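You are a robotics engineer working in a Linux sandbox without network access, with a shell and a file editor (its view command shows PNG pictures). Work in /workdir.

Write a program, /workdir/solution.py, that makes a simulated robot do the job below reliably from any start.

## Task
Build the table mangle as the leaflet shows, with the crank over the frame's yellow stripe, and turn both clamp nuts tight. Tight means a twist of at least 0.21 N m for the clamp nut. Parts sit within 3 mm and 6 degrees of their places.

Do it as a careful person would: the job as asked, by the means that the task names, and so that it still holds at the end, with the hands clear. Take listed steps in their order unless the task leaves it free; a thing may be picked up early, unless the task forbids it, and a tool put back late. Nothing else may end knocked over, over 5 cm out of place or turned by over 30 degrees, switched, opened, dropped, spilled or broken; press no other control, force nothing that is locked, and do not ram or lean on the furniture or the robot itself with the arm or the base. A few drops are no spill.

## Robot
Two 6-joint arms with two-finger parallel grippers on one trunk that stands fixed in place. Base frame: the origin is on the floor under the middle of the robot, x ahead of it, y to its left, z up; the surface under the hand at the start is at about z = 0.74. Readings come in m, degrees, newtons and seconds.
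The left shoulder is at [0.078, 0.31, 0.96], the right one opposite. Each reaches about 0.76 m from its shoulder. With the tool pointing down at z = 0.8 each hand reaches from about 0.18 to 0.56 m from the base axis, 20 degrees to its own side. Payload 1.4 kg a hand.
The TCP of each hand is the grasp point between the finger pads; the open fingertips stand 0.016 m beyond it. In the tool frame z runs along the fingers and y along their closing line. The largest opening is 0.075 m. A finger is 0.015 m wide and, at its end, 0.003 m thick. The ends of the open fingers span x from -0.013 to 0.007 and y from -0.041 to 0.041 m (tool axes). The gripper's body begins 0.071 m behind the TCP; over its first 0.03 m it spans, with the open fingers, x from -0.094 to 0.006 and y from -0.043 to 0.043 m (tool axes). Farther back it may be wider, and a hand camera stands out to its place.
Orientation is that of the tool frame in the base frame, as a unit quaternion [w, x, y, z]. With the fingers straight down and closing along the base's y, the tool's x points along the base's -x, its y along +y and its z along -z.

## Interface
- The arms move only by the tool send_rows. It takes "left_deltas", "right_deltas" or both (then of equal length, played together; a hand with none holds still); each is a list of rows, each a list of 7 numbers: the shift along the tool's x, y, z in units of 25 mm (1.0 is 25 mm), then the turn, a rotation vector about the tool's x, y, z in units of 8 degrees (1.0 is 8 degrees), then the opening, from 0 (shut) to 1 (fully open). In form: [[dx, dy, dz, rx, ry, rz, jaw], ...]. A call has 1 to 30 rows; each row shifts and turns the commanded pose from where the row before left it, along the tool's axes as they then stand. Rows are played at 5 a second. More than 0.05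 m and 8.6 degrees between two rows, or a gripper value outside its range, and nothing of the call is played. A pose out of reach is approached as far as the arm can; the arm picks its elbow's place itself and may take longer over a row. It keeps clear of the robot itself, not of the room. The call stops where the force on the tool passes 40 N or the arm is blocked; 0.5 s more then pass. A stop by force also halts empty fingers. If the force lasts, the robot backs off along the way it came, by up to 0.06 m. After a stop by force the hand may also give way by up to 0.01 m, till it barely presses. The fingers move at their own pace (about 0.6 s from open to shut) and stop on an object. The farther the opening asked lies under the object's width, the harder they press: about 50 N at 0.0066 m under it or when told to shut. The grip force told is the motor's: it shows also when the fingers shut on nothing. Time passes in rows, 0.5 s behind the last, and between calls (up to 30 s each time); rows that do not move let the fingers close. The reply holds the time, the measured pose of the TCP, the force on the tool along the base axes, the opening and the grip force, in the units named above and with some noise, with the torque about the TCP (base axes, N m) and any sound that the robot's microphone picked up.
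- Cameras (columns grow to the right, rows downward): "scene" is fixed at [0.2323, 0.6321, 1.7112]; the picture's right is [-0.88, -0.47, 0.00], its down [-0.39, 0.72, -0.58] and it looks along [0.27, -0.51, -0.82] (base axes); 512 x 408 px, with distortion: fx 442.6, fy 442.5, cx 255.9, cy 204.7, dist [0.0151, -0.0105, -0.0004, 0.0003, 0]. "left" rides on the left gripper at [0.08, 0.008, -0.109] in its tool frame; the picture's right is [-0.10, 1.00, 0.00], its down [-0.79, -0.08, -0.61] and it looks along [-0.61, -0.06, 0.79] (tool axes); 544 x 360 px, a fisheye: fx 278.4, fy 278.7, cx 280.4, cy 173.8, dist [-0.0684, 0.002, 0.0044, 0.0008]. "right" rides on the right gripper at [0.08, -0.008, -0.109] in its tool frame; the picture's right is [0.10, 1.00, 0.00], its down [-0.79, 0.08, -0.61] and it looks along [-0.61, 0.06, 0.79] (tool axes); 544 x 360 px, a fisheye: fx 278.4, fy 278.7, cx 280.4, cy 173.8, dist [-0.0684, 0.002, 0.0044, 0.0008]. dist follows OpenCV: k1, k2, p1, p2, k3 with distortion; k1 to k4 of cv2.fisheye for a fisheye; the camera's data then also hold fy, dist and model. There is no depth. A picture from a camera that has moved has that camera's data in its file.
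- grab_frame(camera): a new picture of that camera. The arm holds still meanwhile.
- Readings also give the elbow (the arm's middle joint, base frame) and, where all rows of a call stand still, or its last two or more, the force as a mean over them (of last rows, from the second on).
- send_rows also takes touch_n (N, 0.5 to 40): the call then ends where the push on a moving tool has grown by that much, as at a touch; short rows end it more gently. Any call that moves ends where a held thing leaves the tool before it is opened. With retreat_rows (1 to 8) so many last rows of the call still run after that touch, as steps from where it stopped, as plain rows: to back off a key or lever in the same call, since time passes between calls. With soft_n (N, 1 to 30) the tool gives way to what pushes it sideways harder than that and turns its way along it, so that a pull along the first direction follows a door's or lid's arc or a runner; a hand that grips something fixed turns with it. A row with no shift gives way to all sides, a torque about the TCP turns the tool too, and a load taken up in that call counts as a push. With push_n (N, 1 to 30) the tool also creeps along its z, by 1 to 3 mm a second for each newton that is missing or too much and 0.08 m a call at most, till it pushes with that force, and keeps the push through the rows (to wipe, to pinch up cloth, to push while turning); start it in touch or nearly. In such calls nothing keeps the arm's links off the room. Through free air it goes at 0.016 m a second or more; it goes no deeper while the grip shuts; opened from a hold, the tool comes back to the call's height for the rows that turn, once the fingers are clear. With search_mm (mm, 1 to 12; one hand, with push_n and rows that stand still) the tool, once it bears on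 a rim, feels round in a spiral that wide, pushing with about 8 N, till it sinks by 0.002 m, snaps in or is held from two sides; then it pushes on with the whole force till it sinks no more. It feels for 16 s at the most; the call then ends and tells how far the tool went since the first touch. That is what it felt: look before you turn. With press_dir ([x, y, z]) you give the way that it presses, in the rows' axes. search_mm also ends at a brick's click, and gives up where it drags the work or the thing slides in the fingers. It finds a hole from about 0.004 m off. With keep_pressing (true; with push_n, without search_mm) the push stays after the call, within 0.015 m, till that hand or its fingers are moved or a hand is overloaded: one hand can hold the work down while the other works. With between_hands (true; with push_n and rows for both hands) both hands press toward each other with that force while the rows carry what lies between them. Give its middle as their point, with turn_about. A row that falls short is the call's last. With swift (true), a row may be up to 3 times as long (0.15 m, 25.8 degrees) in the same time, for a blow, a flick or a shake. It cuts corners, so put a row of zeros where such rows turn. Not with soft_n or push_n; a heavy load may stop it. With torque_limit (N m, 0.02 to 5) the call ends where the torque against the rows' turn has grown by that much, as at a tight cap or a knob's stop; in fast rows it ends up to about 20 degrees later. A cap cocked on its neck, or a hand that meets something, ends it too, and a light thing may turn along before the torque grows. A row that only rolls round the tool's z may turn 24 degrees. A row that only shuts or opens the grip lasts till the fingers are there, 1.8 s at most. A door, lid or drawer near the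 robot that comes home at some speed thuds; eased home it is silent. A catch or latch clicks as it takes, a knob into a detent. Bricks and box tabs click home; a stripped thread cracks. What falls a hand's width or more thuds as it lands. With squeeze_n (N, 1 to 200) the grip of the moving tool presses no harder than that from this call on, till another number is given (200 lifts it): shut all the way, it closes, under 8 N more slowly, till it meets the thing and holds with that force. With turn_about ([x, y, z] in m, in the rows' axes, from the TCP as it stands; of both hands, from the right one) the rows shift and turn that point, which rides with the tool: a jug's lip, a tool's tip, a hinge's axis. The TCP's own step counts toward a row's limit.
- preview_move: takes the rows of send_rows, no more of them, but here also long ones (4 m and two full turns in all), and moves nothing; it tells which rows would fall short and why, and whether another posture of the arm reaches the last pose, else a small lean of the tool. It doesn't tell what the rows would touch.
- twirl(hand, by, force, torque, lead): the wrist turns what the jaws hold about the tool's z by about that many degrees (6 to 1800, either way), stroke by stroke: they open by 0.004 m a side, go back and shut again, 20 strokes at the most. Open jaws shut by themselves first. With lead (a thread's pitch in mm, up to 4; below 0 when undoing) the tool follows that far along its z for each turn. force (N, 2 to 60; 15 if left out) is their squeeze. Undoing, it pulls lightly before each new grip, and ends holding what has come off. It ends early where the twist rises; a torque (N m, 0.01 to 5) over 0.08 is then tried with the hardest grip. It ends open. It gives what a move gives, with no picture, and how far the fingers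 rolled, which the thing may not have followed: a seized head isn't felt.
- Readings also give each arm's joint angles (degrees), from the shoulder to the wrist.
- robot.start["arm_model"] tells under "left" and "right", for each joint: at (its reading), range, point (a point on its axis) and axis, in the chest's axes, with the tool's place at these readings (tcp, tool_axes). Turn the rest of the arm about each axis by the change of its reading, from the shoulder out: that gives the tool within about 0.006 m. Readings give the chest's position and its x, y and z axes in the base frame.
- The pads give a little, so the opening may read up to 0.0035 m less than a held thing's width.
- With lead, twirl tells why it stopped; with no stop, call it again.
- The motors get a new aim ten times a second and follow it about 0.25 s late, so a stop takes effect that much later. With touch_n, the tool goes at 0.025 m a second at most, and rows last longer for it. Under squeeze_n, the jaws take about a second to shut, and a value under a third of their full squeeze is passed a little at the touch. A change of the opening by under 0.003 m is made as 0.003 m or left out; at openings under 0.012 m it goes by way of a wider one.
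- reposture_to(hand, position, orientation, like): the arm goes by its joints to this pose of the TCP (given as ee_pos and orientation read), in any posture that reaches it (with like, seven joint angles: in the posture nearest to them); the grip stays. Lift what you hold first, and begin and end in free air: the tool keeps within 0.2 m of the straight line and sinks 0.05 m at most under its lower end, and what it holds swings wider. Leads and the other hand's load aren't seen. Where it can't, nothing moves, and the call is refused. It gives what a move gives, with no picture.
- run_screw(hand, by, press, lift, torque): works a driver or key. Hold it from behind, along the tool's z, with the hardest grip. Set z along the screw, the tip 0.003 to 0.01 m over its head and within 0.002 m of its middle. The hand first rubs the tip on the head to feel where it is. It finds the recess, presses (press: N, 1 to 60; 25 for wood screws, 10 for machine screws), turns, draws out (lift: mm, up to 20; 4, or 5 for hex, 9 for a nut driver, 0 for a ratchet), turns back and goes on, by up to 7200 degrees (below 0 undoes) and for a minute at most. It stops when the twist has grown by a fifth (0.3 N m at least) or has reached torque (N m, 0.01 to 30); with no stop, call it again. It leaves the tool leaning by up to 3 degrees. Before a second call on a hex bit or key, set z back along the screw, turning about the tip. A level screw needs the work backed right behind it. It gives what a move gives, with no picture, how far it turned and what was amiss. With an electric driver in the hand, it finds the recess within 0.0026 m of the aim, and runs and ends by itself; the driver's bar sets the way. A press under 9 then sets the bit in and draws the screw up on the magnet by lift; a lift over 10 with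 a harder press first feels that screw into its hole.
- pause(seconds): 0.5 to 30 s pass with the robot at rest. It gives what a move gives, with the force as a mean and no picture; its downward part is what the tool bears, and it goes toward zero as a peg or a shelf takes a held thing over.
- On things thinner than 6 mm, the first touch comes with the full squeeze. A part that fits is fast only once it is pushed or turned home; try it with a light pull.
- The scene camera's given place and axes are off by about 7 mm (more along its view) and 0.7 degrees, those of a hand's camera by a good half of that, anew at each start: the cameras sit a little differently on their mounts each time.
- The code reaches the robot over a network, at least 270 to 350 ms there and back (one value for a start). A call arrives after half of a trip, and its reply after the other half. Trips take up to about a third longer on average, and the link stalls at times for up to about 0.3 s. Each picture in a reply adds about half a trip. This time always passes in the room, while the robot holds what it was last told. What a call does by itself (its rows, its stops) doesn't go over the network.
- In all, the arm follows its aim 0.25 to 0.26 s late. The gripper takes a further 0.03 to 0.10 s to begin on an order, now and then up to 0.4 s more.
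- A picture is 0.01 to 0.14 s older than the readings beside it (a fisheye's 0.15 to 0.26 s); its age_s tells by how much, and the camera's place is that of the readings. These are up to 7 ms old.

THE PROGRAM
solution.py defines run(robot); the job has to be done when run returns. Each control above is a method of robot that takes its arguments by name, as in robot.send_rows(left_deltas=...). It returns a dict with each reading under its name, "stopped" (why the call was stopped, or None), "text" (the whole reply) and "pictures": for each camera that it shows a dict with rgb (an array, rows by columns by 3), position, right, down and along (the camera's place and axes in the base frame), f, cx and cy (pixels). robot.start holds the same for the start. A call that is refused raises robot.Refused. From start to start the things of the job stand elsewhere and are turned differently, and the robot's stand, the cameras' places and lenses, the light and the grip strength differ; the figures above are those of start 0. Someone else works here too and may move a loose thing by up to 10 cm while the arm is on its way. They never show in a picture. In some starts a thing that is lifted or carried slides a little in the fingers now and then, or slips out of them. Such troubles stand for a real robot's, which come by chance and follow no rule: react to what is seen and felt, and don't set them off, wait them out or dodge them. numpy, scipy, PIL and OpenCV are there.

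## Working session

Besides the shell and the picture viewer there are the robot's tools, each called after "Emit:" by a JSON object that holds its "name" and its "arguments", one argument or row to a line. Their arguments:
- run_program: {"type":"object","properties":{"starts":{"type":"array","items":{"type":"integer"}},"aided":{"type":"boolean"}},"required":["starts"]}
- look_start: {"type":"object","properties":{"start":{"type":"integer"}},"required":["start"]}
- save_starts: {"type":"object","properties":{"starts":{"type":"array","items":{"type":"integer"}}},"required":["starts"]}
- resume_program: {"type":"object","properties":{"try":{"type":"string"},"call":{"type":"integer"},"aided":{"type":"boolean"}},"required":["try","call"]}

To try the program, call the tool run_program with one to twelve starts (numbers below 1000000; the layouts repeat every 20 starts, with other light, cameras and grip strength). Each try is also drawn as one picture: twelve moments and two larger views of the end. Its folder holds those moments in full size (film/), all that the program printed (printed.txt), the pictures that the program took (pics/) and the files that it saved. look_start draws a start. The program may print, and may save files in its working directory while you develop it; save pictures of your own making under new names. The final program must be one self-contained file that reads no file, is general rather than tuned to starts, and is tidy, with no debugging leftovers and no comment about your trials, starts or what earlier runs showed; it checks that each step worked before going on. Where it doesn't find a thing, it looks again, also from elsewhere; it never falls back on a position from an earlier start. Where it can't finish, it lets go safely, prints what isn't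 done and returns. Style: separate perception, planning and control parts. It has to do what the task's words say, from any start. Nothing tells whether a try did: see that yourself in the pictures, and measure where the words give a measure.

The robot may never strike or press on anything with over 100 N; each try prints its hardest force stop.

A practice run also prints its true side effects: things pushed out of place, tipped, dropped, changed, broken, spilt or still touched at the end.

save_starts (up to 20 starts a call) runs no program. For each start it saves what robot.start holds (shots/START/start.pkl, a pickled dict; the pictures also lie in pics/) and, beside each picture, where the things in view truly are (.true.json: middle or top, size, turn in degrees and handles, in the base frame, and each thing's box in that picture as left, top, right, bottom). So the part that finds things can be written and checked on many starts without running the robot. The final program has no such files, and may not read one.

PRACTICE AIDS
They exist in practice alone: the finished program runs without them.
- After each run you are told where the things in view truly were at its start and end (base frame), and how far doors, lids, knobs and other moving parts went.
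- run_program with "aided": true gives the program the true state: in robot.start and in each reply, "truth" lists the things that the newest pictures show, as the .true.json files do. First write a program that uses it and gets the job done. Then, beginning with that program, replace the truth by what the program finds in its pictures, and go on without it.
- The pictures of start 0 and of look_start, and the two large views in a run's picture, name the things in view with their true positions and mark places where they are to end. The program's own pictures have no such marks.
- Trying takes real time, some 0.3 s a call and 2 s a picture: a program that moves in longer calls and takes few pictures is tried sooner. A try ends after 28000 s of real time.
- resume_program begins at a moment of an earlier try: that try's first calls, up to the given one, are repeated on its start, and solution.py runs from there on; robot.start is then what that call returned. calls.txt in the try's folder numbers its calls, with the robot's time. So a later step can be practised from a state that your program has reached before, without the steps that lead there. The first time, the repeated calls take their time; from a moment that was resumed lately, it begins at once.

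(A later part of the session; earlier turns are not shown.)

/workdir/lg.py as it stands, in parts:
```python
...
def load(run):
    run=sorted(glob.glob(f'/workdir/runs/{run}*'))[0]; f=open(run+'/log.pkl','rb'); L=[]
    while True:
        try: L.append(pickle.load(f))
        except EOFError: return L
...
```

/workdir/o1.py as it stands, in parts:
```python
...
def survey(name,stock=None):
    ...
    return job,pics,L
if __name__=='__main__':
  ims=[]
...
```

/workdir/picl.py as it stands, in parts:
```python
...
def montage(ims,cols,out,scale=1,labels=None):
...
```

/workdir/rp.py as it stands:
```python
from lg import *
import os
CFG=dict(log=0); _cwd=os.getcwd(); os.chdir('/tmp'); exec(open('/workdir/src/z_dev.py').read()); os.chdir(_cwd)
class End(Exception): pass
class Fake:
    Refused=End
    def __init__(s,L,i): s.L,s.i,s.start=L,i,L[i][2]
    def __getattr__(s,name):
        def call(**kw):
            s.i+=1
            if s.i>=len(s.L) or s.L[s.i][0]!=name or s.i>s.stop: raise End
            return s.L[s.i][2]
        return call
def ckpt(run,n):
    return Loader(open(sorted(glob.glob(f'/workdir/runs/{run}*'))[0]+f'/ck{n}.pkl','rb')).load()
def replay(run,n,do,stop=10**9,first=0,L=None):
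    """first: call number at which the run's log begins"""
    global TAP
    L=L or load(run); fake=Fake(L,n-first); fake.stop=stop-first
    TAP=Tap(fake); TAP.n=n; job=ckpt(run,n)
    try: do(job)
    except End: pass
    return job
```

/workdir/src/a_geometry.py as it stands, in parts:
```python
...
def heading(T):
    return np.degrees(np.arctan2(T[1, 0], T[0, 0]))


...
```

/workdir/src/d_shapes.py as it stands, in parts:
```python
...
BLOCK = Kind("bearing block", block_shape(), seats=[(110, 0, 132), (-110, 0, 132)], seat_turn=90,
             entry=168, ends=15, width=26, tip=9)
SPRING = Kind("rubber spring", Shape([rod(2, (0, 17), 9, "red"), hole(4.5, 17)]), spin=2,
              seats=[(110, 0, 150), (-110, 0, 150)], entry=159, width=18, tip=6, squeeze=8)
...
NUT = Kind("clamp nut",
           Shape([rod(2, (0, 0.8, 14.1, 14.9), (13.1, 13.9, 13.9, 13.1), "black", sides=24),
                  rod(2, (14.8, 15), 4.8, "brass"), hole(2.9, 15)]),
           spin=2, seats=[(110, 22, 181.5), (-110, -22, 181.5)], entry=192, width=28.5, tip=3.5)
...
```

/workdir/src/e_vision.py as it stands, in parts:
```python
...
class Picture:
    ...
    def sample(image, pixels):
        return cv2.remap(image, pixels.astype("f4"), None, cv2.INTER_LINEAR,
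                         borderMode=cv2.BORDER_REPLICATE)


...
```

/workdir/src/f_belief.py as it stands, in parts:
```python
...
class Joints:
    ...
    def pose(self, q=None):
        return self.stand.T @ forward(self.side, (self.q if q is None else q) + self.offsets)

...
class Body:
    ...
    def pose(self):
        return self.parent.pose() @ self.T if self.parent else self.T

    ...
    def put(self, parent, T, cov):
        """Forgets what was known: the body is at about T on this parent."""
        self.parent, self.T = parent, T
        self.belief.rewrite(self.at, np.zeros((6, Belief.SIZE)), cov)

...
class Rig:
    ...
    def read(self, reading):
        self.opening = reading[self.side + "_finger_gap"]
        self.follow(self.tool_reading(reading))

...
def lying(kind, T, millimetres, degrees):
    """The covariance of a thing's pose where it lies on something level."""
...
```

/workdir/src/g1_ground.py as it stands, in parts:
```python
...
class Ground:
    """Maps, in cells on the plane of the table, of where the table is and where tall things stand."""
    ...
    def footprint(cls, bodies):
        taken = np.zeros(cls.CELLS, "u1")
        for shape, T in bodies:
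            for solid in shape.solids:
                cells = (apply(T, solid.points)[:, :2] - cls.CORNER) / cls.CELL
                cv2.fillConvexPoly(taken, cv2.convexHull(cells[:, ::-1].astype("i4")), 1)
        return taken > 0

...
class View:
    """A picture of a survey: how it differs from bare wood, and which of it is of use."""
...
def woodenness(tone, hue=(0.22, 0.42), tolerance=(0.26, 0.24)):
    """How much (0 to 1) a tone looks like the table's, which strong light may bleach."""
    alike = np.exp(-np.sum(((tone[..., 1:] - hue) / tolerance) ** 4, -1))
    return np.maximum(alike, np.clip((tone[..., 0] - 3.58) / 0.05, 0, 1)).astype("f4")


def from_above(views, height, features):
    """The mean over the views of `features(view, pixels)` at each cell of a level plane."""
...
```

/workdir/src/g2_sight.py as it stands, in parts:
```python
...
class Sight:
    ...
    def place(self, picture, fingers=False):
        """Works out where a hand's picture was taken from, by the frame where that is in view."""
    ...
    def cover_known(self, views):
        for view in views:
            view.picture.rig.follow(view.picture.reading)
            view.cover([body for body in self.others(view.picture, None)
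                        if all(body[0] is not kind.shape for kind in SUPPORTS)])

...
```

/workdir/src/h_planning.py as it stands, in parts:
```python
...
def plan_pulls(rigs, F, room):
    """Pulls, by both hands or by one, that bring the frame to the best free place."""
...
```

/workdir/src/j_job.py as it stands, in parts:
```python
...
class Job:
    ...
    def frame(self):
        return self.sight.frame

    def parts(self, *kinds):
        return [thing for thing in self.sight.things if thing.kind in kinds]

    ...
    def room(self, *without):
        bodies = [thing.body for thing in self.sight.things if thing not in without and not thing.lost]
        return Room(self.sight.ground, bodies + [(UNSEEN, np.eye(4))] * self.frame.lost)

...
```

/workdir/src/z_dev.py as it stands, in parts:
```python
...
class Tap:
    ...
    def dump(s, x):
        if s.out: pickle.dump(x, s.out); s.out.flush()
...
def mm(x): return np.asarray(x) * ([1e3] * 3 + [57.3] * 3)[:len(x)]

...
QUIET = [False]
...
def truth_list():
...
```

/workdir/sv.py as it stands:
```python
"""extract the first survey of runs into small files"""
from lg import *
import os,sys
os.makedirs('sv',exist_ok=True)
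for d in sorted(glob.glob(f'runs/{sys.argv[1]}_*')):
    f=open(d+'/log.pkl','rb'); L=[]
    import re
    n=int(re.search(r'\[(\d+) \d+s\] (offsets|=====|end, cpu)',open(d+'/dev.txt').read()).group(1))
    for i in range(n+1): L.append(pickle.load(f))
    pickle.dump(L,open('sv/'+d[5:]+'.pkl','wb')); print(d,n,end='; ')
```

View /workdir/v/a.png

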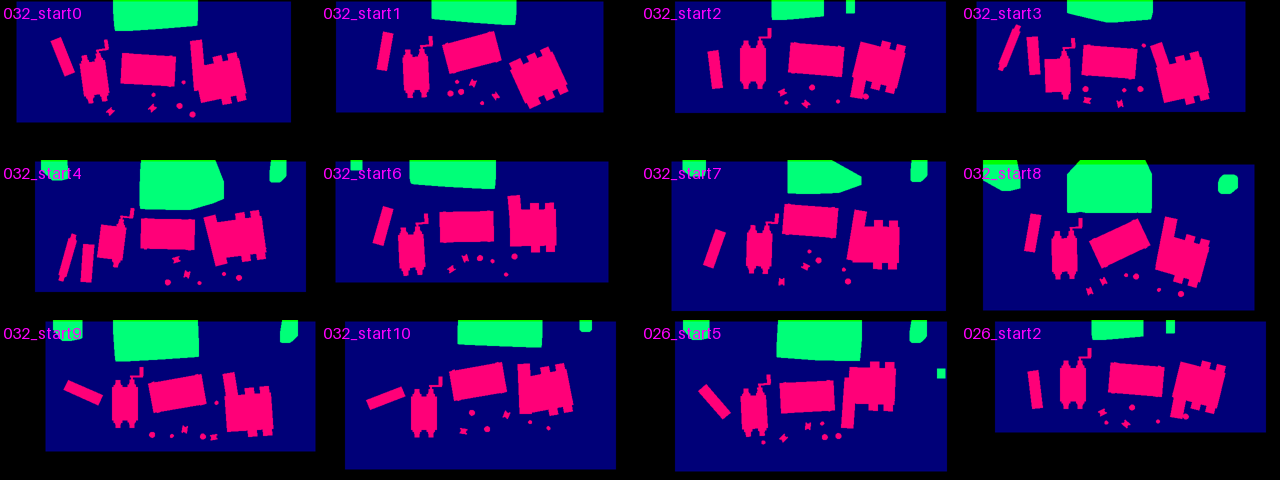

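Emit:
{"name": "run_program", "arguments": {
  "starts": [2,7,11,13,15,17],
  "aided": true
}}

```text
start 2: the program ran to its end; ended at 2047 s after 710 calls; force stops 0; side effects: none; picture: runs/034_start2/film.png
truly, at the start (base frame, m): mangle frame middle [0.602, -0.082, 0.836], turned -95.0 degrees; crank roller middle [0.609, 0.181, 0.759], turned 0.0 degrees; pressure roller middle [0.577, 0.27, 0.766], turned 0.0 degrees; drip pan middle [0.552, 0.423, 0.75], turned 7.0 degrees; mangle top bar middle [0.534, -0.305, 0.768], turned -11.0 degrees; bearing block middle [0.38, -0.03, 0.753], turned 138.0 degrees; feed board middle [0.555, -0.477, 0.758], turned -14.0 degrees; rubber spring middle [0.387, 0.068, 0.748], turned 57.0 degrees; bearing block middle [0.438, 0.088, 0.753], turned -153.0 degrees; feed board middle [0.572, -0.404, 0.758], turned -14.0 degrees; rubber spring middle [0.393, -0.19, 0.748], turned 69.0 degrees; clamp nut middle [0.463, -0.061, 0.747], turned 127.0 degrees; clamp nut middle [0.417, -0.329, 0.747], turned -67.0 degrees; roller rest middle [0.577, 0.235, 0.754], turned -90.0 degrees; ribbed board middle [0.575, -0.394, 0.747], turned -104.0 degrees
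truly, at the end (base frame, m): mangle frame middle [0.424, -0.005, 0.836], turned -91.0 degrees; crank roller middle [0.406, -0.037, 0.83], turned -91.0 degrees; pressure roller middle [0.425, -0.004, 0.86], turned -91.0 degrees; drip pan middle [0.424, -0.004, 0.762], turned -91.0 degrees; mangle top bar middle [0.423, -0.005, 0.922], turned 89.0 degrees; bearing block middle [0.423, -0.115, 0.886], turned -91.0 degrees; feed board middle [0.48, -0.005, 0.826], turned 89.0 degrees; rubber spring middle [0.426, 0.106, 0.898], turned 71.0 degrees; bearing block middle [0.426, 0.106, 0.886], turned -91.0 degrees; feed board middle [0.368, -0.004, 0.826], turned 89.0 degrees; rubber spring middle [0.422, -0.115, 0.898], turned 54.0 degrees; clamp nut middle [0.444, -0.115, 0.923], turned 117.0 degrees; clamp nut middle [0.404, 0.106, 0.923], turned -16.0 degrees; ribbed board middle [0.575, -0.394, 0.747], turned -104.0 degrees
[26 50s] NOTE feed 0.66/0.64,0.61?? 17,-20 BAD
[44 121s] NOTE beari 0.87/0.80 8,0 BAD
[344 999s] SETBACK a feed board has moved
None
[710 2047s] NOTE fitted 12 tight 2
[710 2047s] end, cpu 114

start 7: the program ran to its end; ended at 1816 s after 625 calls; force stops 0; side effects: none; picture: runs/034_start7/film.png
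truly, at the start (base frame, m): mangle frame middle [0.59, -0.055, 0.836], turned -94.0 degrees; crank roller middle [0.483, 0.15, 0.759], turned -2.0 degrees; pressure roller middle [0.453, 0.239, 0.766], turned -2.0 degrees; drip pan middle [0.457, 0.427, 0.75], turned -19.0 degrees; mangle top bar middle [0.522, -0.284, 0.768], turned -9.0 degrees; bearing block middle [0.291, 0.092, 0.753], turned 89.0 degrees; feed board middle [0.475, -0.465, 0.758], turned -1.0 degrees; rubber spring middle [0.443, -0.047, 0.748], turned -62.0 degrees; bearing block middle [0.367, -0.028, 0.753], turned 152.0 degrees; feed board middle [0.477, -0.39, 0.758], turned -1.0 degrees; rubber spring middle [0.352, -0.219, 0.748], turned -79.0 degrees; clamp nut middle [0.398, -0.093, 0.747], turned -89.0 degrees; clamp nut middle [0.293, -0.24, 0.747], turned 127.0 degrees; ribbed board middle [0.477, -0.38, 0.747], turned -91.0 degrees; roller rest middle [0.452, 0.204, 0.754], turned -92.0 degrees
truly, at the end (base frame, m): mangle frame middle [0.427, -0.018, 0.836], turned -91.0 degrees; crank roller middle [0.408, -0.049, 0.815], turned -91.0 degrees; pressure roller middle [0.428, -0.017, 0.86], turned -91.0 degrees; drip pan middle [0.427, -0.017, 0.762], turned -91.0 degrees; mangle top bar middle [0.427, -0.017, 0.922], turned 89.0 degrees; bearing block middle [0.43, 0.093, 0.885], turned 89.0 degrees; feed board middle [0.484, -0.018, 0.826], turned 89.0 degrees; bearing block middle [0.426, -0.129, 0.885], turned 89.0 degrees; feed board middle [0.371, -0.017, 0.826], turned 89.0 degrees; rubber spring middle [0.425, -0.129, 0.898], turned -96.0 degrees; clamp nut middle [0.447, -0.128, 0.923], turned -98.0 degrees; clamp nut middle [0.407, 0.093, 0.923], turned 141.0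 degrees; ribbed board middle [0.477, -0.38, 0.747], turned -91.0 degrees; roller rest middle [0.452, 0.204, 0.754], turned -92.0 degrees
None
[625 1816s] NOTE fitted 12 tight 2
[625 1816s] end, cpu 97

start 11: the program ran to its end; ended at 392 s after 139 calls; force stops 0; side effects: none; picture: runs/034_start11/film.png
truly, at the start (base frame, m): mangle frame middle [0.553, -0.055, 0.836], turned -99.0 degrees; crank roller middle [0.497, 0.193, 0.759], turned 2.0 degrees; pressure roller middle [0.461, 0.281, 0.766], turned 2.0 degrees; drip pan middle [0.509, 0.451, 0.75], turned -47.0 degrees; mangle top bar middle [0.543, -0.336, 0.768], turned -3.0 degrees; bearing block middle [0.277, -0.009, 0.753], turned -152.0 degrees; feed board middle [0.534, -0.496, 0.758], turned -3.0 degrees; rubber spring middle [0.377, 0.004, 0.748], turned 9.0 degrees; bearing block middle [0.349, 0.054, 0.753], turned 10.0 degrees; feed board middle [0.538, -0.421, 0.758], turned -3.0 degrees; rubber spring middle [0.364, -0.08, 0.748], turned 121.0 degrees; clamp nut middle [0.417, -0.055, 0.747], turned -150.0 degrees; clamp nut middle [0.311, -0.103, 0.747], turned 41.0 degrees; roller rest middle [0.462, 0.246, 0.754], turned -88.0 degrees
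truly, at the end (base frame, m): mangle frame middle [0.429, -0.006, 0.836], turned -92.0 degrees; crank roller middle [0.497, 0.193, 0.759], turned 2.0 degrees; pressure roller middle [0.461, 0.281, 0.766], turned 2.0 degrees; drip pan middle [0.433, -0.006, 0.765], turned -92.0 degrees; mangle top bar middle [0.543, -0.336, 0.768], turned -3.0 degrees; bearing block middle [0.277, -0.009, 0.753], turned -152.0 degrees; feed board middle [0.534, -0.496, 0.758], turned -3.0 degrees; rubber spring middle [0.401, 0.375, 0.748], turned 69.0 degrees; bearing block middle [0.299, 0.048, 0.754], turned 45.0 degrees; feed board middle [0.538, -0.421, 0.758], turned -3.0 degrees; rubber spring middle [0.376, -0.449, 0.748], turned 61.0 degrees; clamp nut middle [0.401, -0.25, 0.747], turned 165.0 degrees; clamp nut middle [0.311, -0.103, 0.747], turned 41.0 degrees; roller rest middle [0.462, 0.246, 0.754], turned -88.0 degrees; ribbed board middle [0.539, -0.411, 0.747], turned -93.0 degrees
[26 49s] NOTE ribbe 0.60/0.54? 34,0,90° BAD
build:2400 if not self.next_step():
next_step:2390 self.fit_part(loose[0])
fit_part:2361 return self.confirm(arm, part)
confirm:2194 part.hand_over(None, np.zeros((6, 6)))
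hand_over:783 self.T, J = self.seen_from(parent)
seen_from:770 return inv(other.pose()) @ T, adjoint(inv(T)) @ (self.sway() - other.sway()) AttributeError("'NoneType' object has no attribute 'pose'")
[139 392s] end, cpu 72

start 13: the program ran to its end; ended at 2004 s after 686 calls; force stops 0; side effects: none; picture: runs/034_start13/film.png
truly, at the start (base frame, m): mangle frame middle [0.558, 0.07, 0.836], turned -89.0 degrees; crank roller middle [0.48, 0.282, 0.759], turned 2.0 degrees; pressure roller middle [0.444, 0.369, 0.766], turned 2.0 degrees; drip pan middle [0.49, 0.579, 0.75], turned 167.0 degrees; mangle top bar middle [0.615, -0.232, 0.768], turned 4.0 degrees; bearing block middle [0.344, -0.022, 0.753], turned -163.0 degrees; feed board middle [0.544, -0.387, 0.758], turned -1.0 degrees; rubber spring middle [0.445, -0.125, 0.748], turned -148.0 degrees; bearing block middle [0.52, 0.446, 0.753], turned 150.0 degrees; feed board middle [0.546, -0.312, 0.758], turned -1.0 degrees; rubber spring middle [0.519, -0.124, 0.748], turned -144.0 degrees; clamp nut middle [0.43, 0.184, 0.747], turned 54.0 degrees; clamp nut middle [0.439, 0.007, 0.747], turned 109.0 degrees; roller rest middle [0.446, 0.334, 0.754], turned -88.0 degrees; ribbed board middle [0.547, -0.302, 0.747], turned -91.0 degrees
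truly, at the end (base frame, m): mangle frame middle [0.428, 0.033, 0.836], turned -89.0 degrees; crank roller middle [0.41, 0.0, 0.815], turned -89.0 degrees; pressure roller middle [0.428, 0.032, 0.86], turned -89.0 degrees; drip pan middle [0.428, 0.034, 0.762], turned 91.0 degrees; mangle top bar middle [0.427, 0.034, 0.922], turned 91.0 degrees; bearing block middle [0.43, -0.078, 0.885], turned 91.0 degrees; feed board middle [0.485, 0.034, 0.826], turned 91.0 degrees; rubber spring middle [0.429, -0.078, 0.898], turned -178.0 degrees; bearing block middle [0.427, 0.143, 0.885], turned 91.0 degrees; feed board middle [0.371, 0.032, 0.826], turned 91.0 degrees; rubber spring middle [0.426, 0.144, 0.898], turned -98.0 degrees; clamp nut middle [0.404, 0.143, 0.923], turned 37.0 degrees; clamp nut middle [0.451, -0.077, 0.923], turned 77.0 degrees; roller rest middle [0.446, 0.334, 0.754], turned -88.0 degrees; ribbed board middle [0.547, -0.302, 0.747], turned -91.0 degrees
[390 1099s] SETBACK a feed board doesn't go in
[583 1685s] STOPPED stopped in row 9 (right hand): the held thing left the tool; the commanded pose is now the
[583 1685s] SETBACK the right arm was stopped: stopped in row 9 (right hand): the held thing left the tool; th
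None
[686 2004s] NOTE fitted 12 tight 2
[686 2004s] end, cpu 84

start 15: the program ran to its end; ended at 2193 s after 819 calls; force stops 0; side effects: wj nut0 on the floor; picture: runs/034_start15/film.png
truly, at the start (base frame, m): mangle frame middle [0.51, 0.115, 0.836], turned -175.0 degrees; crank roller middle [0.482, 0.358, 0.759], turned 2.0 degrees; pressure roller middle [0.447, 0.446, 0.766], turned 2.0 degrees; drip pan middle [0.473, 0.574, 0.75], turned 22.0 degrees; mangle top bar middle [0.591, -0.146, 0.768], turned 161.0 degrees; bearing block middle [0.309, 0.21, 0.753], turned 139.0 degrees; feed board middle [0.479, -0.262, 0.758], turned -22.0 degrees; rubber spring middle [0.28, 0.096, 0.748], turned -1.0 degrees; bearing block middle [0.35, -0.067, 0.753], turned 27.0 degrees; feed board middle [0.507, -0.193, 0.758], turned -22.0 degrees; rubber spring middle [0.574, 0.257, 0.748], turned 52.0 degrees; clamp nut middle [0.333, 0.102, 0.747], turned -170.0 degrees; clamp nut middle [0.318, 0.008, 0.747], turned -138.0 degrees; ribbed board middle [0.511, -0.184, 0.747], turned -112.0 degrees; roller rest middle [0.448, 0.411, 0.754], turned -88.0 degrees
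truly, at the end (base frame, m): mangle frame middle [0.367, 0.142, 0.836], turned -91.0 degrees; crank roller middle [0.349, 0.109, 0.81], turned -91.0 degrees; pressure roller middle [0.366, 0.141, 0.86], turned -91.0 degrees; drip pan middle [0.367, 0.142, 0.762], turned -91.0 degrees; mangle top bar middle [0.367, 0.142, 0.922], turned -91.0 degrees; bearing block middle [0.369, 0.252, 0.886], turned 89.0 degrees; feed board middle [0.423, 0.14, 0.826], turned 89.0 degrees; bearing block middle [0.364, 0.031, 0.886], turned -91.0 degrees; feed board middle [0.31, 0.143, 0.826], turned 89.0 degrees; clamp nut middle [0.386, 0.032, 0.929], turned -170.0 degrees; roller rest middle [0.448, 0.409, 0.754], turned -89.0 degrees; ribbed board middle [0.511, -0.184, 0.747], turned -112.0 degrees
[43 136s] SETBACK a rubber spring has moved
[171 491s] SETBACK the left arm was stopped: out of reach
[172 493s] SETBACK the left arm was stopped: out of reach
[193 537s] NOTE clamp 0.00/0.17,0.13?? LOST
[202 559s] NOTE clamp 0.00/0.14,0.12?? LOST
[202 559s] SETBACK not found: clamp nut
[221 607s] NOTE clamp 0.00/0.17,0.13?? LOST
[230 630s] NOTE clamp 0.00/0.15,0.12?? LOST
[230 630s] SETBACK not found: clamp nut
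[251 680s] NOTE clamp 0.00/0.17,0.14?? LOST
[261 704s] NOTE clamp 0.00/0.15,0.14?? LOST
[261 704s] SETBACK not found: clamp nut
[283 757s] NOTE clamp 0.00/0.19,0.14?? LOST
[395 1088s] SETBACK a bearing block isn't where it was
[637 1751s] SETBACK a clamp nut isn't where it was
[659 1798s] NOTE clamp 0.00/0.16,0.13?? LOST
[668 1821s] NOTE clamp 0.00/0.11,0.11?? LOST
[668 1821s] SETBACK not found: clamp nut
[689 1873s] NOTE clamp 0.00/0.17,0.14?? LOST
[698 1894s] NOTE clamp 0.00/0.19,0.14?? LOST
[698 1894s] SETBACK not found: clamp nut
[719 1944s] NOTE clamp 0.00/0.19,0.18?? LOST
[726 1963s] NOTE clamp 0.00/0.14,0.14?? LOST
[726 1963s] SETBACK not found: clamp nut
[747 2013s] NOTE clamp 0.00/0.16,0.12?? LOST
[756 2032s] NOTE clamp 0.00/0.11,0.11?? LOST
[756 2032s] SETBACK not found: clamp nut
[779 2086s] NOTE clamp 0.00/0.18,0.14?? LOST
[788 2109s] NOTE clamp 0.00/0.13,0.11?? LOST
[788 2109s] SETBACK not found: clamp nut
[809 2161s] NOTE clamp 0.00/0.17,0.14?? LOST
[818 2182s] NOTE clamp 0.00/0.11,0.11?? LOST
[818 2182s] SETBACK not found: clamp nut
not found: clamp nut
[819 2193s] NOTE fitted 11 tight 0
[819 2193s] end, cpu 257

start 17: the program ran to its end; ended at 1009 s after 359 calls; force stops 0; side effects: none; picture: runs/034_start17/film.png
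truly, at the start (base frame, m): mangle frame middle [0.627, -0.067, 0.836], turned -92.0 degrees; crank roller middle [0.583, 0.209, 0.759], turned 8.0 degrees; pressure roller middle [0.539, 0.292, 0.766], turned 8.0 degrees; drip pan middle [0.562, 0.468, 0.75], turned 57.0 degrees; mangle top bar middle [0.591, -0.302, 0.768], turned 157.0 degrees; bearing block middle [0.466, -0.162, 0.753], turned 150.0 degrees; feed board middle [0.55, -0.475, 0.758], turned -23.0 degrees; rubber spring middle [0.412, -0.295, 0.748], turned 113.0 degrees; bearing block middle [0.509, 0.108, 0.753], turned 70.0 degrees; feed board middle [0.579, -0.406, 0.758], turned -23.0 degrees; rubber spring middle [0.446, 0.071, 0.748], turned 151.0 degrees; clamp nut middle [0.453, -0.093, 0.747], turned -39.0 degrees; clamp nut middle [0.444, -0.022, 0.747], turned 62.0 degrees; roller rest middle [0.544, 0.258, 0.754], turned -82.0 degrees; ribbed board middle [0.583, -0.397, 0.747], turned -113.0 degrees
truly, at the end (base frame, m): mangle frame middle [0.429, -0.006, 0.836], turned -92.0 degrees; crank roller middle [0.413, -0.039, 0.833], turned -92.0 degrees; pressure roller middle [0.429, -0.006, 0.86], turned -92.0 degrees; drip pan middle [0.428, -0.006, 0.762], turned -92.0 degrees; mangle top bar middle [0.591, -0.302, 0.768], turned 157.0 degrees; bearing block middle [0.425, -0.116, 0.886], turned 88.0 degrees; feed board middle [0.484, -0.008, 0.826], turned 88.0 degrees; rubber spring middle [0.424, -0.116, 0.899], turned 111.0 degrees; bearing block middle [0.432, 0.104, 0.886], turned 88.0 degrees; feed board middle [0.372, -0.006, 0.826], turned 88.0 degrees; rubber spring middle [0.43, 0.104, 0.899], turned 178.0 degrees; clamp nut middle [0.424, -0.249, 0.747],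 turned -69.0 degrees; clamp nut middle [0.374, 0.201, 0.747], turned 92.0 degrees; roller rest middle [0.544, 0.257, 0.754], turned -82.0 degrees
[26 51s] NOTE ribbe 0.86/0.36 14,0 BAD
build:2400 if not self.next_step():
next_step:2390 self.fit_part(loose[0])
fit_part:2361 return self.confirm(arm, part)
confirm:2194 part.hand_over(None, np.zeros((6, 6)))
hand_over:783 self.T, J = self.seen_from(parent)
seen_from:770 return inv(other.pose()) @ T, adjoint(inv(T)) @ (self.sway() - other.sway()) AttributeError("'NoneType' object has no attribute 'pose'")
[359 1008s] end, cpu 70
```

```bash
cd /workdir; for s in 2 7 11 13 15 17; do echo "-- $s"; awk '/lay_in/{f=1} f{print} /DONE drip|end, cpu/{if(f)exit}' runs/034_start$s/dev.txt | grep -E "lean|rest|DONE" | sed 's/array//g; s/np.float64//g' | cut -c1-110; done; echo; tail -14 runs/034_start11/dev.txt | cut -c1-170; echo; tail -14 runs/034_start17/dev.txt | cut -c1-170
```

```text
-- 2
[168 487s]   rest [ 0.9 -0.2  2.3] [ 0.5 -0.2  1. ]
[169 490s]   lean [10.  -2.3 33.4] [(([ 8. ,  0.1, 34. ]), -1, 26)]
[170 494s]   lean [-6.1 -0.8 31.1] [(([-1., -0., 32.]), 0, 26)]
[171 498s]   lean [ 3.3 -1.5 30.7] [(([ 1.,  1., 32.]), 0, 25)]
[173 506s]   lean [-1.1 -7.6 30.6] [(([-0.9, -5. , 32. ]), 0, 26)]
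[177 511s] DONE drip pan (([-1., -0., 22.]), 0, 0)
-- 7
[137 388s]   rest [-0.1  0.2 -0.1] [0.2 0.2 0.2]
[138 391s]   lean [ 3.9 -1.6 31.3] [(([ 1.,  0., 32.]), 0, 27)]
[139 395s]   lean [-5.3  0.2 31.8] [(([-1., -1., 33.]), 0, 28)]
[140 398s]   lean [ 4.1 -2.1 30.9] [(([ 1.,  0., 32.]), 0, 27)]
[142 406s]   lean [-0.  -6.3 31.3] [(([-0.9, -5. , 32. ]), 0, 27)]
[146 411s] DONE drip pan (([-1., -0., 22.]), 0, 0)
-- 11
[126 360s]   rest [0.1 0.3 1.3] [0.8 0.3 2.1]
[127 363s]   lean [10.2 -2.3 33.2] [(([ 8. , -0.7, 35. ]), 0, 27)]
[128 366s]   lean [-6.4  0.8 30.8] [(([-1., -0., 33.]), 0, 28)]
[129 370s]   lean [ 2.8 -1.2 31. ] [(([ 1.,  0., 32.]), 0, 27)]
[131 378s]   lean [-1.2 -4.5 31.7] [(([ 0.1, -2. , 34. ]), 0, 28)]
-- 13
[150 426s]   rest [-0.3  0.2  1. ] [0.8 0.2 1.4]
[151 429s]   lean [ 9.1 -0.6 33.5] [(([ 8. , -0.1, 35. ]), -1, 28)]
[152 433s]   lean [-6.6  0.8 30.9] [(([-1.,  0., 33.]), 0, 28)]
[153 436s]   lean [ 2.4 -0.9 31.7] [(([ 1., -0., 33.]), 0, 27)]
[155 444s]   lean [-1.7 -7.1 30.6] [(([-1.1, -6. , 33. ]), 0, 28)]
[159 449s] DONE drip pan (([-1.,  0., 22.]), 0, 0)
-- 15
[318 868s]   rest [-2.8  1.5 -2.4] [-2.9  1.5 -1.8]
[319 872s]   lean [ 2.8 -4.1 29.9] [(([ 1.1, -4. , 31. ]), 0, 22)]
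[320 875s]   lean [-4.7 -3.3 29.7] [(([-0.9, -3. , 31. ]), 0, 23)]
[321 879s]   lean [ 3.3 -3.2 30.3] [(([ 1.1, -3. , 31. ]), 0, 22)]
[323 887s]   lean [-0.2 -6.8 31.2] [(([-0.9, -5. , 33. ]), 0, 23)]
[327 892s] DONE drip pan (([ 0.,  0., 22.]), 0, 0)
-- 17
[152 420s]   rest [-0.  -0.3  0.3] [-0.5 -0.3  0.1]
[153 424s]   lean [ 5.3 -3.  31.9] [(([ 1.,  0., 32.]), 0, 26)]
[154 427s]   lean [-4.1 -0.6 31.7] [(([ 0., -1., 32.]), 0, 27)]
[155 431s]   lean [ 5.4 -2.4 31.7] [(([ 1.,  0., 32.]), 0, 26)]
[157 439s]   lean [ 1.2 -8.  31.8] [(([ 0.2, -6. , 32. ]), 0, 27)]
[161 444s] DONE drip pan (([ 0., -1., 22.]), 0, 0)

[127 363s]   lean [10.2 -2.3 33.2] [(array([ 8. , -0.7, 35. ]), 0, 27)]
[128 366s]   lean [-6.4  0.8 30.8] [(array([-1., -0., 33.]), 0, 28)]
[129 370s]   lean [ 2.8 -1.2 31. ] [(array([ 1.,  0., 32.]), 0, 27)]
[131 378s]   lean [-1.2 -4.5 31.7] [(array([ 0.1, -2. , 34. ]), 0, 28)]
[133 381s]   jaws left 74.9 F 0.0
[135 383s]   spot l drip pan True sc 0.59 n 646 su 4.0 mo [-0.6  5.4  1.9 -0.4  0.1 -0.3] / sc 0.67 n 633 su 1.7 mo [-0.7  3.3  5.3 -3.  -0.1 -0.4] err [0.2 0.2 2.2] fr [
[135 383s]   offset [4.1 5.4] ends [-0.7  2.7  5.4] [-0.7  4.1  5.1]
[135 383s] turn_to left drip pan
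[137 388s]   spot l drip pan True sc 0.49 n 486 su 5.6 mo [ 0.3  1.8 -2.5  5.2  0.3  0.2] / sc 0.47 n 533 su 2.3 err [ 0.1  0.1 -0.4] fr [ 0.4 -0.   0. ]
[137 388s]   offset [4.9 3.1] ends [-0.3  4.5  2.2] [-0.3  4.9  3.1]
[137 388s] turn_to left drip pan
[139 392s]   spot l drip pan True sc 0.40 n 274 su 1.4 / sc 0.62 n 269 su 1.7 mo [ 4.5 -1.4  1.6 -3.5  2.   2.6] err [-0.8 -4.7  1. ] fr [ 0.4  0.  -0. ]
[139 392s]   offset [8.6 7.4] ends [4.1 7.6 0.7] [ 4.4 -1.   7.4]
[139 392s] end, cpu 72

[350 993s]   home [-1.5  2.   0.9] [-0.6  1.9  4.4]
[351 993s]   spot r feed board True sc 0.62 n 171 su 2.5 err [ 1.5  0.9 -0.1] fr [ 1.  -0.9 -0. ]
[351 993s]   offset [1.2 2.5] ends [-1.1 -0.4  2.2] [-1.1  0.3  2.5]
[351 993s] let_go right frame
[353 998s]   jaws right 48.6 F 0.0
[355 999s]   spot r feed board True sc 0.43 n 196 su 2.1 / sc 0.65 n 277 su 1.3 mo [-2.7 -2.5 -2.   3.9 -0.5 -0.4] err [1.8 5.3 3.2] fr [ 1.  -0.9 -0. ]
[355 999s]   offset [5.6 3.8] ends [-5.5 -0.8  1.4] [-5.5 -0.2  3.8]
[355 999s] turn_to right feed board
[357 1004s]   spot r feed board True sc 0.43 n 180 su 2.7 / sc 0.58 n 178 su 1.7 mo [-1.4  1.  -5.6  4.  -1.2 -0.1] err [ 3.2  6.7 -2.5] fr [ 1.  -0.9 -0. ]
[357 1004s]   offset [ 7.  -1.9] ends [-6.8  0.4 -1.9] [-6.8  1.9 -4. ]
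[357 1004s] turn_to right feed board
[359 1008s]   spot r feed board True sc 0.44 n 80 su 0.3 / sc 0.84 n 37 su 3.6 mo [ -1.9 -11.1 -10.5  -2.5  -0.3  -0.4] err [ -6.3   8.8 -14.1] fr [ 1.  -0.9 -0. ]
[359 1008s]   offset [ 13.4 -13.1] ends [ -8.7 -10.2 -13.1] [ -8.6  -6.9 -16.2]
[359 1008s] end, cpu 70
```

```bash
cd /workdir; awk '/^\[4[0-9] /{f=1} f{print} /^\[17[3-9] /{exit}' runs/034_start15/dev.txt | grep -vE "jaws|align|let_go|\] take|set_down|spot . (bear|rubb)|turn_to" | cut -c1-175 | head -50
```

```text
[43 136s]   spot r frame True sc 0.56 n 752 su 5.7 mo [-7.3 -6.6  1.2 -0.3  0.  -0.3] / sc 0.56 n 751 su 1.6 err [ 8.6  5.6 -0. ] fr [ 8.6  5.6 -0. ]
[43 136s] SETBACK a rubber spring has moved
[43 136s] ===== place_frame
[43 136s] ===== carry rubber spring left (15, 0, 0) cost 0.6
[47 153s]   spot l frame True sc 0.55 n 702 su 4.9 mo [ 6.6  6.3 -0.6  0.2 -0.   0.2] / sc 0.55 n 703 su 1.5 err [ 2.  -1.3 -0. ] fr [ 2.  -1.3 -0. ]
[58 178s] ===== carry bearing block left (15, 0, 0) cost 0.9
[72 213s] ===== carry clamp nut right (15, 0, 0) cost 0.6
[76 227s]   spot r frame True sc 0.50 n 492 su 3.1 mo [-4.  -1.4  0.3 -0.1 -0.1  0. ] / sc 0.50 n 490 su 0.7 err [ 2.  -0.1 -0.1] fr [ 2.  -0.1 -0.1]
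[76 227s]   spot r clamp nut True sc 0.48 n 139 su 0.4 / sc 0.48 n 139 su 0.3 err [-1.  -0.1  0.6] fr [ 2.  -0.1 -0.1]
[80 237s]   spot r clamp nut True sc 0.46 n 118 su 0.8 / sc 0.43 n 119 su 0.4 err [-0.8 -0.1  0.2] fr [ 2.  -0.  -0.1]
[82 242s]   spot r clamp nut True sc 0.48 n 118 su 0.6 / sc 0.48 n 121 su 0.2 err [-2.4  0.4  2.3] fr [ 2.  -0.4 -0.1]
[87 252s]   spot r clamp nut True sc 0.46 n 134 su 1.2 / sc 0.45 n 134 su 0.8 err [-0.3  2.3  0.7] fr [ 1.5 -0.7 -0.1]
[87 252s] ===== carry clamp nut left (15, 0, 0) cost 0.7
[92 272s]   spot l frame True sc 0.51 n 732 su 1.0 / sc 0.50 n 727 su 0.6 err [ 1.6 -0.8 -0.1] fr [ 1.6 -0.8 -0.1]
[92 272s]   spot l clamp nut True sc 0.45 n 136 su 1.4 / sc 0.46 n 136 su 0.4 err [0.3 0.1 0.5] fr [ 1.5 -1.  -0.1]
[94 282s] TEXT the left forearm leant on something, up to 4 N
[95 286s] TEXT the left forearm leant on something, up to 6 N
[98 290s]   spot l frame True sc 0.46 n 757 su 2.3 / sc 0.47 n 757 su 2.3 err [ 1.5 -0.9 -0.1] fr [ 1.5 -0.9 -0.1]
[98 290s]   spot l clamp nut True sc 0.40 n 135 su 1.4 / sc 0.49 n 142 su 0.7 mo [-0.7  2.3  1.  -0.8 -1.4  0. ] err [-0.4  2.6  2.2] fr [ 1.5 -0.9 -0.1]
[101 300s]   spot l clamp nut True sc 0.41 n 136 su 1.2 / sc 0.50 n 138 su 0.6 mo [-0.2 -0.4  0.8 -3.7  1.4  0. ] err [0.1 1.2 2.1] fr [ 1.5 -0.9 -0.1]
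[104 309s] TEXT heard: thud
[106 311s]   spot l clamp nut False sc 0.10 n 139 su 2.1 / sc 0.13 n 141 su 3.3 mo [-20.6   5.1  -0.2   0.    0.1  -0. ] err [  39.8 -359.   733.6] fr [ 1.5 -0.9 -0.1]
[106 311s] ===== carry bearing block right (15, 0, 0) cost 0.9
[121 353s] ===== carry rubber spring left (15, 0, 0) cost 0.6
[125 365s]   spot l frame True sc 0.57 n 620 su 3.2 mo [ 1.5  0.8  1.   0.   0.4 -0.1] err [ 1.2 -1.7 -0.1] fr [ 1.2 -1.7 -0.1]
[129 375s]   spot l frame True sc 0.52 n 615 su 1.8 / sc 0.50 n 611 su 1.5 err [ 0.9 -1.6 -0.1] fr [ 0.9 -1.6 -0.1]
[136 391s] ===== pull
[142 412s] haul
[147 423s] check_frame
[149 427s]   spot l frame True sc 0.60 n 558 su 3.1 mo [ 2.   0.6  2.3  0.3  0.1 -0.2] err [-0.7 -1.9 -0.1] fr [-0.7 -1.9 -0.1]
[149 427s] ===== pull
[153 441s]   spot l frame True sc 0.53 n 909 su 2.5 / sc 0.53 n 909 su 2.0 err [-0.3 -1.6 -0.1] fr [-0.3 -1.6 -0.1]
[155 448s] haul
[160 459s] check_frame
[162 463s] ===== pull
[167 482s] haul
[168 487s] TEXT left hand out of reach, approached as far as the arm can: row 20 (row 20: the arm would meet the robot's body; short by 0.003 m and 1.0 degrees)
[171 491s] TEXT left hand out of reach, approached as far as the arm can: row 1 (row 1: the arm would meet the robot's body; short by 0.015 m and 3.0 degrees)
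[171 491s] SETBACK the left arm was stopped: out of reach
[171 491s] survey
[172 493s] TEXT left hand out of reach, approached as far as the arm can: row 1 (row 1: the arm would meet the robot's body; short by 0.005 m and 1.0 degrees)
[172 493s] SETBACK the left arm was stopped: out of reach
[172 493s] survey
[183 517s]   spot r frame True sc 0.57 n 302 su 3.1 mo [-0.6 -2.6 -3.8 -0.1 -0.4  0.1] err [-1.7  0.6 -0.1] fr [-1.7  0.6 -0.1]
[187 524s]   spot r frame True sc 0.50 n 245 su 0.8 / sc 0.49 n 246 su 0.8 err [-1.7  0.7 -0.1] fr [-1.7  0.7 -0.1]
[193 537s]   spot r frame True sc 0.57 n 367 su 3.5 mo [-2.3 -4.4 -1.6 -0.3 -0.2  0.3] err [-1.5  1.4 -0.1] fr [-1.5  1.4 -0.1]
[193 537s] stock clamp 0.00/0.17,0.13?? LOST
[193 537s] NOTE clamp 0.00/0.17,0.13?? LOST
[193 537s] close_ups clamp nut
[198 549s] close_ups clamp nut
```

```bash
cd /workdir; python - <<'E'
exec(open('rp.py').read())
np.set_printoptions(precision=1,suppress=True)
job=ckpt('034_start15',87); g=job.sight.ground
r=np.flatnonzero(g.table.any(1))*g.CELL+g.CORNER[0]; c=np.flatnonzero(g.table.any(0))*g.CELL+g.CORNER[1]; print('table',r[[0,-1]]*1e3,c[[0,-1]]*1e3)
L=load('034_start15')
for i in (1,2,3,4):
  pass
for i in range(88,105):
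    n,kw,r=L[i]
    if n=='send_rows': print(i,np.array(r['left_ee_pos'])*1e3,r['left_joint angles'],r['left_finger_gap'])
print([ (t.kind.name, mm(t.pose()[:3,3])) for t in job.parts(NUT)])
for n in (136,149,162):
    j=ckpt('034_start15',n); print(n,mm(j.frame.T[:3,3]),heading(j.frame.T))
    ps=plan_pulls(j.arms,j.frame.pose(),j.room(j.frame,*j.parts(BLOCK,SPRING,NUT))); print([([a.side for a in p.grips],mm(p.poses[-1][:2,3]),round(heading(p.poses[-1]))) for p in ps])
g=job.sight.ground; im=np.dstack([Ground.footprint([t.body for t in job.sight.things])*255,(g.tall_distance==0)*255,g.table*120]).astype('u1')[::-1,::-1]
idx=[i for i,(n,kw,r) in enumerate(L[:110]) if n=='grab_frame']
montage([im]+[np.asarray(list(L[i][2]['pictures'].values())[0]['rgb']) for i in (idx[0],92,106)],2,'v/a.png',1.0)
E
```

```text
table [130. 890.] [-545.  790.]
88 [ 312.2  433.3 1055.7] [-27.9, 0.3, 0.0, 86.1, 77.8, 90.1, 0.3] 0.0307
89 [308.9  96.7 817.7] [39.9, 18.2, 0.0, 121.6, 28.2, 82.7, -34.3] 0.0447
90 [309.2  98.1 818.7] [39.5, 18.3, 0.0, 121.3, 28.8, 82.5, -34.0] 0.0447
91 [335.  103.3 807.5] [35.8, 23.1, 0.0, 117.3, 28.5, 81.5, -36.8] 0.0447
93 [335.8 101.3 765.4] [36.3, 29.1, 0.0, 120.5, 18.5, 82.1, -36.9] 0.0447
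94 [336.5 101.1 764.6] [36.2, 29.2, 0.0, 120.6, 18.0, 82.0, -37.0] 0.0447
95 [335.4 101.6 764.5] [36.4, 29.2, 0.0, 120.6, 18.4, 82.1, -37.1] 0.0447
96 [335.6 101.9 764.5] [36.3, 29.2, 0.0, 120.6, 18.4, 82.1, -37.1] 0.0288
97 [327.9 108.  798.9] [36.2, 24.3, 0.0, 118.0, 28.6, 82.1, -37.0] 0.0288
99 [223.8 608.7 819.2] [-60.1, 22.7, 0.0, 115.1, 27.6, 93.0, -3.7] 0.0286
100 [210.6 617.7 816.7] [-62.7, 23.4, 0.0, 114.8, 27.1, 93.3, -2.9] 0.0286
102 [215.9 629.7 764.7] [-62.3, 35.1, 0.0, 110.4, 23.2, 94.9, -1.7] 0.0286
103 [212.4 631.4 765. ] [-62.7, 35.1, 0.0, 110.3, 23.2, 95.2, -1.8] 0.0286
104 [211.9 631.8 765.1] [-62.7, 35.1, 0.0, 110.3, 23.2, 95.4, -1.8] 0.0336
[('clamp nut', array([333. , 101.2, 740. ])), ('clamp nut', array([ 405.7, -322.7,  740.1]))]
136 [511.1 113.4 739.9] -175.13469319477923
[(['left'], array([500.7,  84.9]), -163), (['left'], array([396.3, 122.4]), -118), (['left'], array([366.3, 117.8]), -106), (['left'], array([396.3, 122.2]), -118)]
149 [500.3  86.1 739.9] -164.01952698304248
[(['left'], array([396.5, 125.2]), -119), (['left'], array([366.5, 121.1]), -107), (['left'], array([396.5, 125. ]), -119), (['left'], array([366.5, 120.8]), -107)]
162 [414.7 147.9 739.9] -114.51427789400631
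[(['left'], array([385.1, 141.4]), -103), (['left'], array([414.7, 147.7]), -115), (['left'], array([385.1, 141.2]), -103), (['left'], array([414.8, 147.4]), -115)]
```

View /workdir/v/a.png

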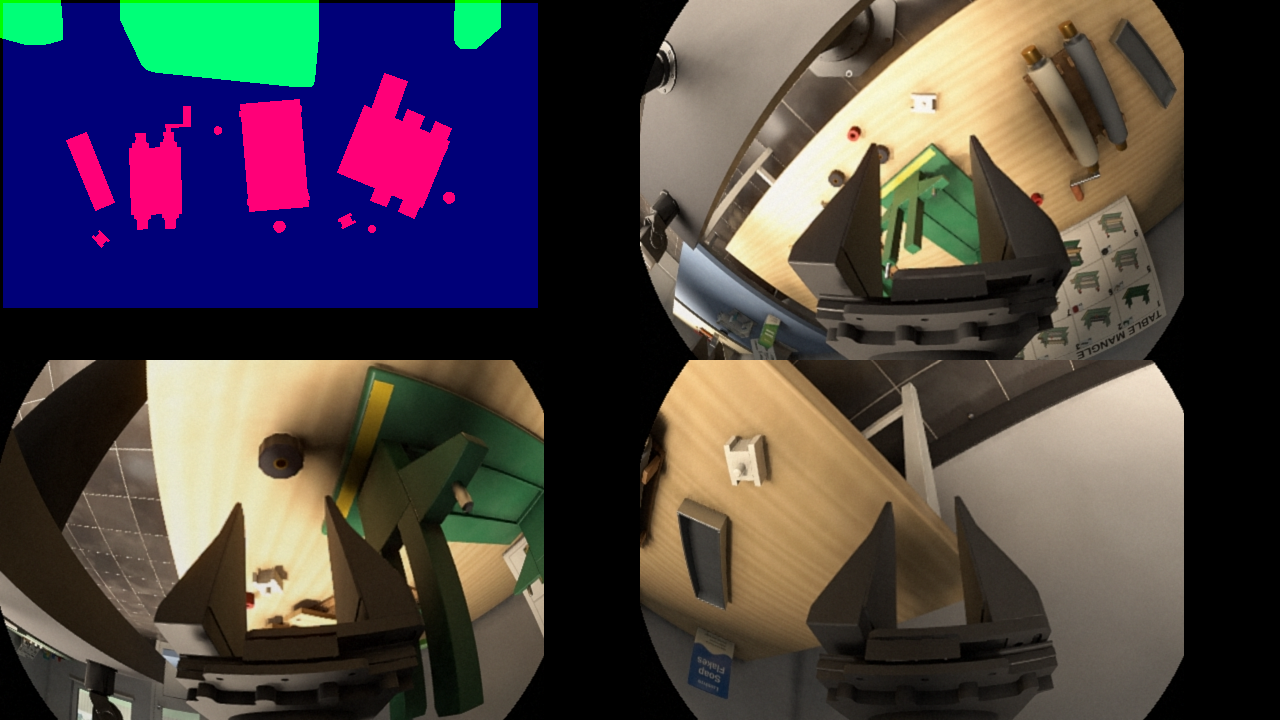

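```bash
cd /workdir; sed -i 's/(offsets|=====|end, cpu)/(offsets|stock|=====|end, cpu)/' sv.py; python sv.py 034; cat > k5.py <<'E'
exec(open('o1.py').read().split("if __name__")[0])
out={}
for f in sorted(glob.glob('sv/03*.pkl')):
    name=f[3:-4]; QUIET[0]=True; job,pics,L=survey(name); s=job.sight; TL=truth_list()
    for th in s.things:
        k=s.parts_of(th.kind).index(th); c=[T for kk,T,_ in TL if kk is th.kind]
        th.put(None,c[k],lying(th.kind,c[k],1,.5)); th.lost=False
    for p in pics: s.place(p)
    views=[View(p) for p in pics]; s.cover_known(views)
    def ft(v,px):
        t=v.picture.sample(v.picture.tone,px); return np.dstack([woodenness(t),woodenness(t,v.hue,(.2,.33*v.hue[1])),v.picture.sample(v.contrast,px),t,v.picture.sample(v.picture.rgb,px)])
    out[name]=(from_above(views,0,ft).astype('f2'),s.frame.T)
pickle.dump(out,open('/tmp/maps.pkl','wb'))
E
python k5.py; python - <<'E'
exec(open('/workdir/rp.py').read())
M=pickle.load(open('/tmp/maps.pkl','rb')); ims=[]
for n in ('034_start15','034_start11','032_start2','032_start9'):
    m=M[n][0].astype('f4'); ims+=[np.clip(x,0,255).astype('u1')[::-1,::-1] for x in (m[...,8:11],np.dstack([m[...,0]*255,m[...,1]*255,m[...,0]*0]),np.dstack([200+m[...,2]*300]*3))]
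montage(ims,3,'/workdir/v/a.png',.7)
E
```

```text
runs/034_start11 26; runs/034_start13 26; runs/034_start15 26; runs/034_start17 26; runs/034_start2 26; runs/034_start7 26; 
```

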